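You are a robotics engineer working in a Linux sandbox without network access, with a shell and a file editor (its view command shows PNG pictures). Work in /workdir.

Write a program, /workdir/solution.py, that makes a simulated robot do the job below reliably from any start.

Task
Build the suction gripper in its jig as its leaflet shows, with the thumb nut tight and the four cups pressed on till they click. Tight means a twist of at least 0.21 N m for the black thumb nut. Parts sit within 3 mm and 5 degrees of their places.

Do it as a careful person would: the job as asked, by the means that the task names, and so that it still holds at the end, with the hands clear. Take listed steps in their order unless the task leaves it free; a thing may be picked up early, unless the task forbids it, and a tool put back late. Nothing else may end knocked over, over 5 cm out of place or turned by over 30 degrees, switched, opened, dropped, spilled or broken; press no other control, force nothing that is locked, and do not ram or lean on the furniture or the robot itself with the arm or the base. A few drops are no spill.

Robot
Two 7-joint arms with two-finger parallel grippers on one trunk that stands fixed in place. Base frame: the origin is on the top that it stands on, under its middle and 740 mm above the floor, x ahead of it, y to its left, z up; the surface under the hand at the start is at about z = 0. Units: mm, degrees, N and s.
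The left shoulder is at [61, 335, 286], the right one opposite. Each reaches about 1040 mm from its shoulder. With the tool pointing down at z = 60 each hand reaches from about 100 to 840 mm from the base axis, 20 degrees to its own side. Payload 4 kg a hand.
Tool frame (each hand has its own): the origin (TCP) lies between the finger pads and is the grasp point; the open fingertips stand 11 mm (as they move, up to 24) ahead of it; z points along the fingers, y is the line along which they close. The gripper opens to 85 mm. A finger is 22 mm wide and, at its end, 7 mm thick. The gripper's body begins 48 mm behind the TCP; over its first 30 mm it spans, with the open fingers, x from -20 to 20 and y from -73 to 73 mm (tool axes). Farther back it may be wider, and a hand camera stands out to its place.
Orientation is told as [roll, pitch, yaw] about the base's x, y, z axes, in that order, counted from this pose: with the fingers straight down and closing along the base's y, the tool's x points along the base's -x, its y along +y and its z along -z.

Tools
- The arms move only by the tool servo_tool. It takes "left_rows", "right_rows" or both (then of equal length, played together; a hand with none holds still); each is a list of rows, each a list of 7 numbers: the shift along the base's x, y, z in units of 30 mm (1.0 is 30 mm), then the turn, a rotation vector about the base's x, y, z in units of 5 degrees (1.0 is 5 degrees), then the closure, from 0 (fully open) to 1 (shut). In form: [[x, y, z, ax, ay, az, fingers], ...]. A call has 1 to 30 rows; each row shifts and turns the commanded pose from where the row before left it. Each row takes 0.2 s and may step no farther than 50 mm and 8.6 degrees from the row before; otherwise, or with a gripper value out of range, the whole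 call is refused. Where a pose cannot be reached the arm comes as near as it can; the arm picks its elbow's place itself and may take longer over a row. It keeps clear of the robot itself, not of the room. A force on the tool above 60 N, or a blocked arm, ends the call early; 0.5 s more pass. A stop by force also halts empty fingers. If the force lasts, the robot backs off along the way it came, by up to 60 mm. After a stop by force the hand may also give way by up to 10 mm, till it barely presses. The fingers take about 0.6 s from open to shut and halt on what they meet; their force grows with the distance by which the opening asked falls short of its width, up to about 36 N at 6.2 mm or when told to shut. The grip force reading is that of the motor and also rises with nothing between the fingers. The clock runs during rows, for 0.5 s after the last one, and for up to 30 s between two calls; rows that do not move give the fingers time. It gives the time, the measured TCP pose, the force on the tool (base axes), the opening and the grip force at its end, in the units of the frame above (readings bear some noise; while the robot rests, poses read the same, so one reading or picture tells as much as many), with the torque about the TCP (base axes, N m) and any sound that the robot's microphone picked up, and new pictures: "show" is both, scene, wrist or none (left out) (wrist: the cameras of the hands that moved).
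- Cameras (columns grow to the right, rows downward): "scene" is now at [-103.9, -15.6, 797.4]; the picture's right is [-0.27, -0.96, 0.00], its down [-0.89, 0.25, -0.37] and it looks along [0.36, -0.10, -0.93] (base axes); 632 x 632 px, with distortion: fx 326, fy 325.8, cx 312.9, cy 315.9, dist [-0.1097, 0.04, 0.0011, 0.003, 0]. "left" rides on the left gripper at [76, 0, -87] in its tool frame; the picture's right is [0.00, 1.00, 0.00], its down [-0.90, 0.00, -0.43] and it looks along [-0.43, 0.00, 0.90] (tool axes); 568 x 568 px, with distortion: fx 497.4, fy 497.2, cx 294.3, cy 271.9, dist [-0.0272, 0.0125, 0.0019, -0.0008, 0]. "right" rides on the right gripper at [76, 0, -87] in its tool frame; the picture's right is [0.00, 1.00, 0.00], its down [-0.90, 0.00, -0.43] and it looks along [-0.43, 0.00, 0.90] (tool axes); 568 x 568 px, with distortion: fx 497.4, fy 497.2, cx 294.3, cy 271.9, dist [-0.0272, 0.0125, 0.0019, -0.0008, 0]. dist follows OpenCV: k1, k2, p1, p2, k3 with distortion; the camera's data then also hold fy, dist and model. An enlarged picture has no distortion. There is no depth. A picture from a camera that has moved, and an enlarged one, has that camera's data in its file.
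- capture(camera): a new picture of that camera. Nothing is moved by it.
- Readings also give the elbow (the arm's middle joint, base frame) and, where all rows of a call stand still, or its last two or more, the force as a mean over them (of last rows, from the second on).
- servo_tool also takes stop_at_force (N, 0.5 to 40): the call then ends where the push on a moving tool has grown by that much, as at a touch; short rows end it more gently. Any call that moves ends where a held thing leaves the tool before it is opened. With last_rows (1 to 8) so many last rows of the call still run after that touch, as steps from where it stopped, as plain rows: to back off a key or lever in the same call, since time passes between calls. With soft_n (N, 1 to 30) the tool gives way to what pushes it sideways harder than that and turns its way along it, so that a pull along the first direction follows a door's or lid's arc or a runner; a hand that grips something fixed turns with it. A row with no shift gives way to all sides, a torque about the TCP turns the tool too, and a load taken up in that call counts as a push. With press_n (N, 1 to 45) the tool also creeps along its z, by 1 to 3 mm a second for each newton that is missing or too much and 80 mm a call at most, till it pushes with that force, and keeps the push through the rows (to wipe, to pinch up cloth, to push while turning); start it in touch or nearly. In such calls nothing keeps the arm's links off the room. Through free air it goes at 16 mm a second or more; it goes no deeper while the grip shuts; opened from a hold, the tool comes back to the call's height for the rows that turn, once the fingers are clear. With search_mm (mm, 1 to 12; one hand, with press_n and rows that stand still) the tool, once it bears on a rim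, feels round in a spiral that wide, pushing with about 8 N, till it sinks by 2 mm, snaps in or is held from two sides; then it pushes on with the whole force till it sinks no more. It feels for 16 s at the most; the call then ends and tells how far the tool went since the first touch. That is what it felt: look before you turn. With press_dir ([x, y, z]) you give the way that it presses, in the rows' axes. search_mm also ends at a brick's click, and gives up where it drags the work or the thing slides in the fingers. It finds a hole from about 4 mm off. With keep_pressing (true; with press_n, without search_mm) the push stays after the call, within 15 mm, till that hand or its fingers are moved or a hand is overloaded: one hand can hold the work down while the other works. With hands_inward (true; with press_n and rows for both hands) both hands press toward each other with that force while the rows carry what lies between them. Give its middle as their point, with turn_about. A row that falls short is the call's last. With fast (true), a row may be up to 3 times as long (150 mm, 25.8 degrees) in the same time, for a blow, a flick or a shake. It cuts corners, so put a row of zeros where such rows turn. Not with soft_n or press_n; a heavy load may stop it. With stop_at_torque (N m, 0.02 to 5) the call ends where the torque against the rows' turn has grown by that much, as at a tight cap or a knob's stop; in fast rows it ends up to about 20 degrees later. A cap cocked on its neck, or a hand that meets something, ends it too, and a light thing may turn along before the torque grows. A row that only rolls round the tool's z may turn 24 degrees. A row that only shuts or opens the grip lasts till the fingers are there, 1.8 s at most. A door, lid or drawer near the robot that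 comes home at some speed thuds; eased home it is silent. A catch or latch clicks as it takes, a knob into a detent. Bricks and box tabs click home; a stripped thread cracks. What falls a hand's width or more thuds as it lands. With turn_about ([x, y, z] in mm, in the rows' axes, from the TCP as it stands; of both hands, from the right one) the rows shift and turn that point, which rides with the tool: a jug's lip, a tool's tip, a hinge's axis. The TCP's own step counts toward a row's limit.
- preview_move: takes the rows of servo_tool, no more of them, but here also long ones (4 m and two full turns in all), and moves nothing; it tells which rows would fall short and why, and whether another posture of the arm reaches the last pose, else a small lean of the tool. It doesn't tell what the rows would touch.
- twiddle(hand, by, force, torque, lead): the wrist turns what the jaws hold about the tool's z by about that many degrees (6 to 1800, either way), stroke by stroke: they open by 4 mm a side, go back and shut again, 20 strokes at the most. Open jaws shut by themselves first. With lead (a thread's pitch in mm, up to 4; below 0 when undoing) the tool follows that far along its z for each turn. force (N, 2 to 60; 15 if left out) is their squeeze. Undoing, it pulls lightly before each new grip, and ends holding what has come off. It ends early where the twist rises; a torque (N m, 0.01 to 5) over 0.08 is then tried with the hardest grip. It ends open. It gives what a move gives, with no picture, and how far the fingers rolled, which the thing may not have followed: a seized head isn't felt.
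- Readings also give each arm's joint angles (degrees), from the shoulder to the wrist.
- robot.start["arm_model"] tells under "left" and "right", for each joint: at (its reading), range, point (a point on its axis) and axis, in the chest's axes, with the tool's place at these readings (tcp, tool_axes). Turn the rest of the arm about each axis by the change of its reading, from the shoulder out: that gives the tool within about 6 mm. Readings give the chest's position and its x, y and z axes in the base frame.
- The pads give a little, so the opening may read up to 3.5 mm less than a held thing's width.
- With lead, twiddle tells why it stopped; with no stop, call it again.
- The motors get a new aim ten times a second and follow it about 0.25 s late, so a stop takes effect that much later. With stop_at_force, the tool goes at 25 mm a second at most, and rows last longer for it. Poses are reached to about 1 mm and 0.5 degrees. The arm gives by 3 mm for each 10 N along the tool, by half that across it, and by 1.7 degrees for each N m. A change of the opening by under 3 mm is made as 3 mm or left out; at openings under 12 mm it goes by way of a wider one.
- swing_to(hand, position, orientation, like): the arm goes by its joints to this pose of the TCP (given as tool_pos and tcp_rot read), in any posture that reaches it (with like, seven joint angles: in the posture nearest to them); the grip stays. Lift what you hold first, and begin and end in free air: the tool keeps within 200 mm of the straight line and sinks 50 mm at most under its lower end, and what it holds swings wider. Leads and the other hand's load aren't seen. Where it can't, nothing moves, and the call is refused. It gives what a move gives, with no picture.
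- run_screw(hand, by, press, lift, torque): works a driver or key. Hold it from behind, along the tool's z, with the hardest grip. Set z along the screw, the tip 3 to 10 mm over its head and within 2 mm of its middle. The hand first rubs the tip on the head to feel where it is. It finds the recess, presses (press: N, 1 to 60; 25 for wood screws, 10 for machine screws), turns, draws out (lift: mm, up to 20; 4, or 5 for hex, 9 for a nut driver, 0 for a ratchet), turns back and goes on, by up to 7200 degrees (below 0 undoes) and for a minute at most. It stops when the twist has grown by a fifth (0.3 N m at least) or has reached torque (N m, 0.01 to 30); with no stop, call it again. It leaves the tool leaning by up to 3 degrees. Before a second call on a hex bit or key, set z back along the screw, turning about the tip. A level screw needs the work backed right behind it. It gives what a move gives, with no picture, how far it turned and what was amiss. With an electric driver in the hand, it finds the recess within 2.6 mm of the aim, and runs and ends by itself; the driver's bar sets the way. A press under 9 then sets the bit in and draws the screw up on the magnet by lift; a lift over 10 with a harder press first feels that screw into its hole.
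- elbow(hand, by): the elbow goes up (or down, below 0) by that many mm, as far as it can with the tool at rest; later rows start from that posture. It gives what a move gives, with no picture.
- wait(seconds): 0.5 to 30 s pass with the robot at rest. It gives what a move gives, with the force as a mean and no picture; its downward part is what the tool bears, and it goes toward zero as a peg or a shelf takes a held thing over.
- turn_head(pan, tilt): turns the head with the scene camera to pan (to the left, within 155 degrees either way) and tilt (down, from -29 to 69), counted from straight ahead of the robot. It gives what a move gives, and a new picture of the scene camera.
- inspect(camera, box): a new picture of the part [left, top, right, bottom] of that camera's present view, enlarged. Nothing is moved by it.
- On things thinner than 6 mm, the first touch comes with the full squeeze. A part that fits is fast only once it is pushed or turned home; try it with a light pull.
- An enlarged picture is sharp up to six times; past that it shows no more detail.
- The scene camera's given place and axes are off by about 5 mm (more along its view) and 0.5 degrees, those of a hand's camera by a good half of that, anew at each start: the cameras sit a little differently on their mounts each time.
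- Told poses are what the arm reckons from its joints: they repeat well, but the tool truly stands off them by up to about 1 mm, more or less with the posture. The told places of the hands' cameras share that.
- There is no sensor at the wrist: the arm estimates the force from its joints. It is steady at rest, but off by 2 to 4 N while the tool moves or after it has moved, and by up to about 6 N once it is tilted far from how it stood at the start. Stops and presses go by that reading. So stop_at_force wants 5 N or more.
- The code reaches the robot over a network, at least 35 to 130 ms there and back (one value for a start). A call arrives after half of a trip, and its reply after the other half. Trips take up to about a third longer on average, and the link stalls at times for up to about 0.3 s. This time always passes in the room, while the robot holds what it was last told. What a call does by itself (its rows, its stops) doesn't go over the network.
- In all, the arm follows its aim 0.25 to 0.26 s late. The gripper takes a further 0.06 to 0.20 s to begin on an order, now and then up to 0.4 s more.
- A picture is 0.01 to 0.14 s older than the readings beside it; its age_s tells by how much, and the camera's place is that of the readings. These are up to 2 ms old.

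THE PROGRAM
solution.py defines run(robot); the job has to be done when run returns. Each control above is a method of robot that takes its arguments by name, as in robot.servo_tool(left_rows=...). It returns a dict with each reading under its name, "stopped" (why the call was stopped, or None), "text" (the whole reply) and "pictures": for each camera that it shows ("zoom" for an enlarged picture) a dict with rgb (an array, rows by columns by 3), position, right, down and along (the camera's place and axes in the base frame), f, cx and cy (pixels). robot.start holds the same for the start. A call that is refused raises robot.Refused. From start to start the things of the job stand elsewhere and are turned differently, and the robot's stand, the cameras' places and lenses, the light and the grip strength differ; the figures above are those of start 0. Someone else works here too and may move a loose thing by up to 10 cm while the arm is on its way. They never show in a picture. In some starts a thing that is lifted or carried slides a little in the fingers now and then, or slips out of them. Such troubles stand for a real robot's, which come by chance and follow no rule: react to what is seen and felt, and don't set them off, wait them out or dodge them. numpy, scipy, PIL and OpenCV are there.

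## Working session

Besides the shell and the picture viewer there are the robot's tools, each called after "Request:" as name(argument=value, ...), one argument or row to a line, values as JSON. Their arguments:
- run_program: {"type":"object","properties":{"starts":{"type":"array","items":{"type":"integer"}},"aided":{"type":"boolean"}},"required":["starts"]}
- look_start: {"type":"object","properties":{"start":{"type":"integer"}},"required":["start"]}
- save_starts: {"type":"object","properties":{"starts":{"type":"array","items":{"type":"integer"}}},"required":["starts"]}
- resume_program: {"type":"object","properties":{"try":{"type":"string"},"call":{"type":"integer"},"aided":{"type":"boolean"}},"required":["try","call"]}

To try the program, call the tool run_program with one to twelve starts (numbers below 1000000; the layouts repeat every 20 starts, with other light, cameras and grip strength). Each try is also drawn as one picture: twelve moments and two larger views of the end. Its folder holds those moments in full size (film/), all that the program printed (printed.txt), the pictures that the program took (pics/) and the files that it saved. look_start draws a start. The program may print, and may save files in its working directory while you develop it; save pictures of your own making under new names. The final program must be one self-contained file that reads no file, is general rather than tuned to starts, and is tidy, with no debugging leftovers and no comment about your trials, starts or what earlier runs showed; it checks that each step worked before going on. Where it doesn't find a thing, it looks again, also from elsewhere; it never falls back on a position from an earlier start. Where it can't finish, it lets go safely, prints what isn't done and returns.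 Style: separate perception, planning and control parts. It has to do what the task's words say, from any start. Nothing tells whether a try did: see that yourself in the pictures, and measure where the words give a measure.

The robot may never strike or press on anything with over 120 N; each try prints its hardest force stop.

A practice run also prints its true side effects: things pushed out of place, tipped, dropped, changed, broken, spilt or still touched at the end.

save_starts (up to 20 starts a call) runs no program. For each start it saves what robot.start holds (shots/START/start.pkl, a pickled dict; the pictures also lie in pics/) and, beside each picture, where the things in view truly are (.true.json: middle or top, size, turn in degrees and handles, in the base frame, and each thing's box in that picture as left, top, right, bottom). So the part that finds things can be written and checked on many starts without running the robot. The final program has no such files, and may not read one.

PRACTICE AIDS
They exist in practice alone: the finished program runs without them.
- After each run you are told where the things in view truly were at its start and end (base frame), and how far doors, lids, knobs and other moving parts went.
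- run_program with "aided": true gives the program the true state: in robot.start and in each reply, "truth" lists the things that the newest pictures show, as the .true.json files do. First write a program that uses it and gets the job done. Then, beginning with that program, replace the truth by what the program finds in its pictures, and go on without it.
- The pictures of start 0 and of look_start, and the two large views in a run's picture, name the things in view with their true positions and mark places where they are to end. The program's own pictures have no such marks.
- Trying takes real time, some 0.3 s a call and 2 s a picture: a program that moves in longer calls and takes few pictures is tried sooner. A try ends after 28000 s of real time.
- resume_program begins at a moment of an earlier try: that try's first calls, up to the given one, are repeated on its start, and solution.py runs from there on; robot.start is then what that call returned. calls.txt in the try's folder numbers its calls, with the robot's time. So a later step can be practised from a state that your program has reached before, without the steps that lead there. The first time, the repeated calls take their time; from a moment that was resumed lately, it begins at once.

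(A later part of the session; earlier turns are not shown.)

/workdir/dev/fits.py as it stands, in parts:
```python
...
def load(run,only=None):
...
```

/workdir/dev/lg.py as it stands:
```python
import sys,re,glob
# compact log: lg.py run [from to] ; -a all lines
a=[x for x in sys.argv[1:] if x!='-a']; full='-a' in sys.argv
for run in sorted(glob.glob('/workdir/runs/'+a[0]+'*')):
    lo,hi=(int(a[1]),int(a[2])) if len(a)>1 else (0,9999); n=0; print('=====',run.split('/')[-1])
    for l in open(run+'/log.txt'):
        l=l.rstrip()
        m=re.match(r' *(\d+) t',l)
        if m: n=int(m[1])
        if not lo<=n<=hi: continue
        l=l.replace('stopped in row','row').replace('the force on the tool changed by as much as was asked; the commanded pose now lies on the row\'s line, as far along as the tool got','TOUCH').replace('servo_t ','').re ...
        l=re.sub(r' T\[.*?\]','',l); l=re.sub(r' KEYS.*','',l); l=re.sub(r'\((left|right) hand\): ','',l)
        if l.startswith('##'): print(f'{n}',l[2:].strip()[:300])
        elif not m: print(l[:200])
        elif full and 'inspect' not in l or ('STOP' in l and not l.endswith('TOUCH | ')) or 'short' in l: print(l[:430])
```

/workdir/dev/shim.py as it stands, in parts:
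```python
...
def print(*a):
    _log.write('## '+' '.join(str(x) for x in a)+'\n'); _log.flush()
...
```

```bash
cd /workdir && python3 - <<'E'
import pickle
s=pickle.load(open('/workdir/shots/0/start.pkl','rb'))
for h in ('left','right'):
    m=s['arm_model'][h]; print(h, m)
for k in range(20):
    s=pickle.load(open(f'/workdir/shots/{k}/start.pkl','rb')); print(k,s['left_tool_pos'],s['left_tcp_rot'],s['left_joint angles'],s['right_tool_pos'],s['right_joint angles'])
E
grep -h "preview" runs/*/log.txt | grep -v "every row" | cut -c1-260 | tail -12; grep -h "preview" runs/*/log.txt | wc -l; grep -h swing_t runs/*/log.txt | cut -c1-300 | tail -3
```

```text
left {'at': [12.52, 34.84, -30.02, 59.74, 16.59, 89.28, 141.88], 'range': [[-175.0, 175.0], [-126.0, 126.0], [-175.0, 175.0], [2.0, 145.0], [-175.0, 175.0], [-117.0, 117.0], [-175.0, 175.0]], 'point': [[60.0, 330.0, -128.3], [61.2, 335.2, 0.0], [179.9, 315.4, 172.7], [293.4, 284.6, 347.2], [453.6, 151.1, 346.2], [536.9, 85.6, 344.8], [536.6, 85.5, 177.3]], 'axis': [[0.0, 0.0, -1.0], [0.2168, 0.9762, 0.0], [0.5577, -0.1238, 0.8208], [0.5885, 0.7563, -0.2857], [0.7866, -0.6173, -0.0136], [0.6173, 0.7867, -0.0003], [-0.001, 0.0003, -1.0]], 'slides': [False, False, False, False, False, False, False], 'tcp': [536.5, 85.5, 35.3], 'tool_axes': [[-1.0, 0.0, 0.001], [0.0, 1.0, 0.0003], [-0.001, 0.0003, -1.0]]}
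right {'at': [119.65, -31.3, 73.12, 100.57, 29.84, 89.46, 130.5], 'range': [[-175.0, 175.0], [-126.0, 126.0], [-175.0, 175.0], [2.0, 145.0], [-175.0, 175.0], [-117.0, 117.0], [-175.0, 175.0]], 'point': [[60.0, -330.0, -128.3], [64.7, -327.3, 0.0], [124.3, -419.2, 179.8], [174.2, -510.5, 362.7], [305.4, -348.4, 364.1], [374.0, -267.8, 363.3], [374.1, -267.6, 195.8]], 'axis': [[0.0, 0.0, 1.0], [-0.869, -0.4948, 0.0], [-0.257, 0.4514, -0.8545], [-0.657, 0.5668, 0.4971], [-0.6496, -0.7602, 0.0084], [-0.7603, 0.6496, -0.0006], [-0.0011, -0.0004, 1.0]], 'slides': [False, False, False, False, False, False, False], 'tcp': [374.3, -267.6, 53.8], 'tool_axes': [[-1.0, 0.0003, -0.0011], [0.0003, 1.0, 0.0004], [0.0011, 0.0004, -1.0]]}
0 [536.4, 85.4, 321.1] [0.0, 0.1, 0.0] [12.5, 34.8, -30.0, 59.7, 16.6, 89.3, 141.9] [374.3, -267.7, 339.7] [119.7, -31.3, 73.1, 100.6, 29.8, 89.5, 130.5]
1 [453.9, 75.3, 345.3] [0.0, 0.0, 0.1] [19.3, 23.3, -21.6, 71.8, 8.4, 86.4, 140.1] [375.4, -264.5, 329.0] [120.8, -32.0, 74.1, 102.0, 30.6, 88.0, 129.4]
2 [442.8, 123.3, 266.6] [0.0, 0.0, 0.0] [3.8, 23.3, -35.4, 89.6, 13.9, 71.6, 138.7] [470.8, -271.2, 255.1] [-29.3, 26.6, -54.9, 94.4, 22.8, 71.0, 149.8]
3 [432.5, 155.5, 303.2] [0.0, 0.0, -0.1] [-1.2, 18.3, -35.7, 89.0, 10.9, 76.2, 144.3] [485.7, -245.1, 281.4] [-29.6, 33.3, -67.8, 87.3, 31.1, 80.2, 139.6]
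4 [513.3, 179.0, 259.5] [0.0, 0.0, 0.0] [-10.8, 33.3, -49.2, 81.8, 25.3, 76.4, 140.3] [492.0, -232.5, 266.1] [-24.9, 32.4, -61.1, 87.9, 28.9, 76.7, 140.8]
5 [434.7, 150.5, 280.7] [0.0, 0.0, 0.0] [5.8, 18.3, -26.5, 91.6, 8.5, 72.0, 146.2] [497.7, -218.2, 289.3] [-22.4, 32.8, -62.1, 83.0, 29.0, 81.4, 139.9]
6 [537.0, 78.5, 303.2] [0.1, 0.1, -0.1] [14.6, 35.1, -26.5, 61.7, 14.9, 86.4, 142.3] [437.2, -323.1, 257.6] [-50.9, 43.8, -92.6, 100.3, 44.0, 84.2, 131.7]
7 [418.3, 189.2, 292.2] [0.0, 0.0, 0.0] [-19.9, 19.7, -55.7, 94.7, 16.8, 74.6, 141.2] [408.2, -212.0, 344.6] [-33.8, 20.0, -72.1, 89.7, 19.1, 84.2, 140.8]
8 [373.5, -44.2, 267.5] [0.0, 0.0, 0.0] [54.1, 26.1, 6.6, 79.9, -3.0, 74.1, 132.7] [394.2, -487.0, 316.3] [10.3, 9.9, 42.9, 96.3, -7.0, 76.6, -146.2]
9 [423.4, 178.0, 313.4] [0.0, 0.0, 0.0] [-2.8, 14.9, -32.8, 90.6, 8.2, 76.9, 149.0] [505.3, -200.7, 243.8] [-14.5, 32.5, -49.8, 86.5, 25.4, 72.8, 141.4]
10 [413.6, 200.3, 315.9] [0.0, 0.0, -0.1] [-4.2, 11.9, -29.7, 93.2, 6.0, 76.6, 153.7] [495.8, -223.6, 250.2] [-18.8, 30.4, -51.2, 88.7, 24.4, 72.6, 144.1]
11 [458.6, 35.1, 256.9] [0.0, 0.0, -0.1] [23.9, 29.3, -20.4, 78.9, 10.3, 73.6, 135.3] [491.2, -456.8, 348.8] [22.6, 26.7, 64.3, 77.3, -23.9, 90.3, -141.1]
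12 [423.4, 180.2, 291.7] [0.0, 0.0, 0.0] [-6.8, 16.5, -38.0, 93.8, 10.5, 73.3, 146.9] [476.7, -261.4, 315.5] [-35.2, 34.3, -77.0, 84.6, 33.3, 87.2, 138.8]
13 [433.6, 153.0, 255.6] [0.0, 0.0, 0.0] [-6.6, 23.2, -45.0, 94.7, 17.3, 69.3, 137.8] [499.6, -216.3, 241.2] [-16.8, 31.2, -49.5, 88.8, 24.6, 71.2, 143.6]
14 [452.0, -84.1, 341.9] [0.0, 0.0, 0.0] [50.3, 37.6, 9.7, 46.6, -5.9, 96.1, 136.8] [479.6, -594.3, 258.7] [-13.5, 29.1, 30.7, 80.0, -15.0, 74.9, -135.0]
15 [446.7, 108.9, 275.4] [0.0, 0.0, -0.1] [8.0, 23.5, -31.8, 86.6, 12.7, 73.5, 138.8] [443.9, -313.3, 313.2] [-49.2, 36.9, -89.9, 91.6, 37.1, 88.8, 138.2]
16 [436.7, 144.0, 346.9] [-0.1, 0.0, 0.0] [4.0, 17.4, -30.9, 81.0, 8.9, 83.9, 145.3] [490.8, -375.3, 252.9] [31.8, 26.2, 56.3, 93.9, -22.7, 72.1, -151.2]
17 [427.0, 171.2, 332.6] [0.1, 0.1, -0.1] [-5.1, 16.0, -37.9, 86.6, 10.0, 80.9, 146.8] [490.3, -235.7, 282.4] [-25.9, 31.7, -62.6, 86.2, 28.4, 79.2, 141.5]
18 [425.6, 173.1, 298.7] [0.0, 0.1, -0.1] [-3.0, 16.3, -34.3, 92.0, 9.4, 74.6, 147.4] [425.8, -174.8, 325.9] [-11.4, 17.3, -46.1, 88.2, 12.6, 79.7, 144.5]
19 [525.2, 441.9, 325.2] [0.0, 0.0, -0.1] [15.3, 27.5, 48.7, 74.9, -20.4, 86.3, -148.7] [374.3, -37.4, 283.1] [37.2, 18.3, -7.6, 89.2, 2.5, 72.7, 134.7]
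201
 19 t45 swing_t l {'position': [330.0, 580.0, 370.8], 'orientation': [0.0, 0.0, 89.99999999999999], 'like': [-42, 8, 0, 88, 0, 84, 132]} p[330.4, 580.0, 370.5] r[0.1, 0.1, 90.1] F[-1.3, 1.9, 0.8] w85.1 j[1, 87, 0, 86, 133] e703
111 t324 swing_t r {'position': [330.0, -580.0, 370.8], 'orientation': [0.0, 0.0, -89.99999999999999], 'like': [-42, 8, 0, 88, 0, 84, 132]} p[330.0, -580.2, 370.6] r[-0.2, 0.0, -90.0] F[1.1, 2.5, 0.4] w66.2 j[2, 87, 0, 86, 133] e703
133 t364 swing_t l {'position': [330.0, 580.0, 370.8], 'orientation': [0.0, 0.0, 89.99999999999999], 'like': [-42, 8, 0, 88, 0, 84, 132]} p[330.0, 580.4, 371.0] r[-0.1, -0.2, 90.0] F[-0.5, 1.3, -1.2] w0.0 j[2, 87, 0, 86, 133] e703
```

```bash
cd /workdir && ls runs | tr '\n' ' '; echo; grep -n "left the tool\|slipped" runs/*/log.txt | cut -c1-230; ls runs/020_start6; grep -i "slip\|slid\|drop" runs/0*/*.txt -l | grep -v log.txt | head
```

```text
002_start0 003_start0 004_start0 005_start0 006_start17 007_start100 007_start104 007_start106 007_start119 008_start104 008_start106 008_start109 008_start112 008_start117 008_start119 009_start0 010_start0 011_start0 012_start0 013_start0 014_start0 015_start0 016_start0 017_start0 017_start1 017_start2 017_start3 018_start10 018_start11 018_start4 018_start5 018_start6 018_start7 018_start8 018_start9 019_start0 019_start10 019_start3 019_start6 020_start6 021_start0 021_start3 
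runs/015_start0/log.txt:20: 15 t492 servo_t n3 d[0.0, 0.0, 0.0] l  p[208.6, -75.5, 25.3] r[0.0, 0.0, 164.9] F[-0.1, 1.0, 0.9] w26.9 j-1,-56 T[-0.04, 0.12, -0.27] STOP=stopped in row 3 (left hand): the held thing left the tool; the
runs/017_start3/log.txt:50: 41 t76 servo_t n7 d[180.5, 85.3, -0.1] l  p[320.6, 17.3, 122.9] r[0.2, 0.0, 135.1] F[-0.1, -1.0, 0.0] w0.0 j-8,-10 T[0.11, 0.0, 0.05] STOP=stopped in row 7 (left hand): the held thing left the tool; the
runs/017_start3/log.txt:51:## cup holder: the left arm stopped: stopped in row 7 (left hand): the held thing left the tool; the commanded pose is now the measured one
runs/017_start3/log.txt:121: 94 t176 servo_t n8 d[0.0, 0.0, 88.4] l  p[457.6, -98.3, 94.9] r[0.1, 0.1, 134.9] F[-1.7, 3.6, -3.2] w0.0 j-6,-6 T[-0.42, -0.21, -0.13] STOP=stopped in row 5 (left hand): the held thing left the tool; t
runs/017_start3/log.txt:122:## cup holder: the left arm stopped: stopped in row 5 (left hand): the held thing left the tool; the commanded pose is now the measured one
runs/018_start10/log.txt:93: 77 t151 servo_t n8 d[0.0, 0.0, 88.8] r  p[343.7, -344.0, 124.4] r[0.1, 0.0, -179.9] F[1.2, -0.3, 0.8] w0.0 j17,11 T[0.07, 0.12, -0.06] STOP=stopped in row 8 (right hand): the held thing left the tool; 
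runs/018_start10/log.txt:94:## cup holder: the right arm stopped: stopped in row 8 (right hand): the held thing left the tool; the commanded pose is now the measured one
runs/018_start10/log.txt:115: 97 t185 servo_t n8 d[0.0, 0.0, 88.5] r  p[340.8, -352.8, 123.7] r[-0.1, 0.0, 179.7] F[2.8, 0.1, 0.8] w0.0 j4,7 T[0.13, 0.41, -0.07] STOP=stopped in row 8 (right hand): the held thing left the tool; th
runs/018_start10/log.txt:116:## cup holder: the right arm stopped: stopped in row 8 (right hand): the held thing left the tool; the commanded pose is now the measured one
runs/018_start6/log.txt:36: 34 t77 servo_t n8 d[0.0, 0.0, 88.6] r  p[91.3, 57.4, 123.1] r[0.2, -9.9, -174.8] F[-1.5, 1.8, -0.1] w26.9 j-14,-72 T[-0.16, -0.03, 0.01] STOP=stopped in row 8 (right hand): the held thing left the tool;
runs/018_start6/log.txt:37:## hub: the right arm stopped: stopped in row 8 (right hand): the held thing left the tool; the commanded pose is now the measured one
runs/021_start3/log.txt:325:243 t603 servo_t n8 d[0.0, 0.0, 87.3] r  p[490.1, -144.4, 66.4] r[22.6, 47.6, -36.2] F[1.1, 2.5, 0.8] w0.0 j[-43, 87, -10, 58, 139] e460 T[-0.22, 0.12, -0.02] STOP=stopped in row 3 (right hand): the hel
calls.txt
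film
film.png
fits.pkl
log.txt
pics
printed.txt
solution.py
survey28.pkl
```

```bash
cd /workdir && python3 dev/lg.py 018_start10 70 135 | cut -c1-250 | head -50;  python3 dev/lg.py 018_start6 25 70 | cut -c1-250 | head -30; python3 dev/lg.py 017_start3 35 125 | grep -v "HELD\|AGAIN\|GAP" | cut -c1-250 | head -30
```

```text
===== 018_start10
 77 t151 n8 d[0.0,0.0,88.8] r  p[343.7,-344.0,124.4] r[0.1,0.0,-179.9] F[1.2,-0.3,0.8] w0.0 j17,11 STOP=row 8 the held thing left the tool; the commanded pose is now the measured one | 
77 cup holder: the right arm stopped: row 8 the held thing left the tool; the commanded pose is now the measured one
79 LANDED {('holder',386,128,23,'tilt',0),('holder',362,-215,23,'tilt',0),('holder',320,66,33,'tilt',0),('holder',343,-354,23,'tilt',0)} tool [344.0,-344.0,124.0] jig [319.0,0.0]
87 SURVEY [(' cup',110,200,0.87),(' cup',227,-234,0.81),(' cup',447,-151,0.79),(' cup',378,-147,0.79),('lder',342,-353,0.67),('lder',361,-214,0.67),('lder',385,128,0.66),(' arm',144,-3,0.74),(' arm',467,-8,0.71),(' nut',321,-150,0.83),('disc',269,182
89 TAKE cup holder [342.0,-353.0,23.0] right 180 0
 97 t185 n8 d[0.0,0.0,88.5] r  p[340.8,-352.8,123.7] r[-0.1,0.0,179.7] F[2.8,0.1,0.8] w0.0 j4,7 STOP=row 8 the held thing left the tool; the commanded pose is now the measured one | 
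97 cup holder: the right arm stopped: row 8 the held thing left the tool; the commanded pose is now the measured one
99 LANDED {('holder',386,128,23,'tilt',0),('holder',362,-215,23,'tilt',0),('holder',320,66,33,'tilt',0),('holder',349,-409,10,'tilt',90)} tool [341.0,-353.0,124.0] jig [319.0,0.0]
106 SURVEY [(' cup',110,200,0.87),(' cup',227,-234,0.81),(' cup',446,-151,0.79),(' cup',378,-147,0.78),('lder',361,-215,0.66),('lder',385,128,0.66),('lder',339,-399,0.55),(' arm',144,-3,0.74),(' arm',466,-8,0.71),(' nut',321,-150,0.83),('disc',269,18
108 TAKE cup holder [361.0,-215.0,23.0] right 180 0
119 fit cup holder d[-0.11,-0.81,0.01] r[-0.0,0.0,-0.0] s0.82
119 fit cup holder d[-0.82,-0.86,0.96] r[-0.1,0.7,-0.0] s0.82
119 fit jig d[-0.56,0.38,0.15] r[0.0,0.0,-0.0] s0.59
119 HELD cup holder s0.82 moved[-0.1,-0.8,0.0] [-0.0,0.0,-0.0] tilt 0.1 TRUE d[1.5,0.8,-0.5] tilt 0
121 GAP 0.1
124 fit cup holder d[0.04,0.12,-0.79] r[0.3,-0.3,-0.0] s0.75
125 TAKE cup holder [385.0,128.0,23.0] right 240 0
===== 018_start6
25 SURVEY [(' cup',186,-57,0.87),(' cup',199,31,0.87),(' cup',125,-237,0.85),(' cup',334,253,0.78),('lder',150,-116,0.76),('lder',346,-269,0.68),('lder',352,-376,0.62),('lder',301,-354,0.61),(' arm',170,205,0.8),(' arm',431,-113,0.72),(' nut',391,-23
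26 TAKE hub [91.0,57.0,30.0] right 180 10
 34 t77 n8 d[0.0,0.0,88.6] r  p[91.3,57.4,123.1] r[0.2,-9.9,-174.8] F[-1.5,1.8,-0.1] w26.9 j-14,-72 STOP=row 8 the held thing left the tool; the commanded pose is now the measured one | 
34 hub: the right arm stopped: row 8 the held thing left the tool; the commanded pose is now the measured one
36 LANDED {('er hub',64,62,21,'tilt',90)} tool [91.0,57.0,123.0] jig [319.0,-50.0]
44 SURVEY [(' cup',186,-57,0.87),(' cup',199,31,0.87),(' cup',125,-237,0.85),(' cup',334,253,0.77),('lder',150,-116,0.75),('lder',346,-269,0.68),('lder',352,-376,0.64),('lder',301,-354,0.61),(' arm',170,205,0.8),(' arm',431,-113,0.72),(' nut',391,-23
44 hub: no hub is in sight and in reach
51 SURVEY [(' cup',199,31,0.87),(' cup',186,-57,0.87),(' cup',125,-237,0.86),(' cup',334,253,0.77),('lder',149,-116,0.75),('lder',346,-269,0.69),('lder',351,-376,0.63),('lder',301,-354,0.62),(' arm',170,205,0.8),(' arm',431,-113,0.73),(' nut',391,-23
51 hub: no hub is in sight and in reach
51 giving up on the hub; not done: hub,cup holder,cup holder,cup holder,cup holder,long blue arm,short black arm,clamp disc,thumb nut,suction cup,suction cup,suction cup,suction cup
54 cpu 23
===== 017_start3
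 41 t76 n7 d[180.5,85.3,-0.1] l  p[320.6,17.3,122.9] r[0.2,0.0,135.1] F[-0.1,-1.0,0.0] w0.0 j-8,-10 STOP=row 7 the held thing left the tool; the commanded pose is now the measured one | 
41 cup holder: the left arm stopped: row 7 the held thing left the tool; the commanded pose is now the measured one
49 SURVEY [(' cup',117,-239,0.87),(' cup',389,70,0.79),(' cup',441,-50,0.77),(' cup',427,-349,0.71),('lder',189,-131,0.73),('lder',291,-166,0.7),('lder',459,-98,0.66),(' arm',277,309,0.65),(' arm',342,164,0.79),(' nut',281,-250,0.86),('disc',207,217,
51 TAKE cup holder [189.0,-131.0,23.0] left 105 0
62 fit cup holder d[-0.44,-0.18,-0.09] r[0.0,0.0,-0.0] s0.74
62 fit cup holder d[-0.32,-0.19,-0.14] r[0.1,0.4,-0.0] s0.75
62 fit jig d[0.11,-0.46,0.04] r[0.0,0.0,0.1] s0.50
67 fit cup holder d[0.08,-0.27,-0.45] r[-0.5,-0.2,-0.0] s0.74
68 TAKE cup holder [291.0,-166.0,23.0] left 90 0
79 fit cup holder d[-0.64,-0.1,-0.05] r[0.0,0.0,-0.0] s0.77
79 fit cup holder d[-0.87,-0.12,0.31] r[0.1,0.5,-0.0] s0.77
79 fit jig d[0.07,-0.12,0.02] r[0.0,0.0,-0.0] s0.24
 82 t159 n5 d[0.0,0.0,0.0] l {'press_n': 15.0,'press_dir': [0.0,0.0,-1.0],'search_mm': 2.5} p[319.5,-114.7,45.2] r[0.0,0.3,88.7] F[0.5,1.3,7.9] w20.0 j-16,18 STOP=None | the left tool went since the first touch: [-0.4,0.4,-0.1]
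85 fit cup holder d[-0.09,0.44,-0.14] r[0.0,-0.2,0.0] s0.82
86 TAKE cup holder [459.0,-98.0,23.0] left 135 0
 94 t176 n8 d[0.0,0.0,88.4] l  p[457.6,-98.3,94.9] r[0.1,0.1,134.9] F[-1.7,3.6,-3.2] w0.0 j-6,-6 STOP=row 5 the held thing left the tool; the commanded pose is now the measured one | 
94 cup holder: the left arm stopped: row 5 the held thing left the tool; the commanded pose is now the measured one
102 SURVEY [(' cup',117,-239,0.87),(' cup',389,70,0.79),(' cup',441,-50,0.77),(' cup',427,-349,0.71),('lder',454,-101,0.67),(' arm',277,309,0.65),(' arm',342,164,0.79),(' nut',281,-250,0.86),('disc',207,217,0.85)] MISSING
104 TAKE cup holder [454.0,-101.0,23.0] left 135 0
115 fit cup holder d[-0.34,-0.17,-0.02] r[-0.0,0.0,-0.0] s0.76
115 fit cup holder d[-0.67,-0.16,0.45] r[-0.0,0.4,-0.0] s0.76
115 fit jig d[-0.33,0.14,0.09] r[0.0,0.0,0.0] s0.43
120 fit cup holder d[-0.34,-0.09,-0.94] r[0.2,0.1,0.0] s0.86
120 cup holder: no cup holder is in sight and in reach
```

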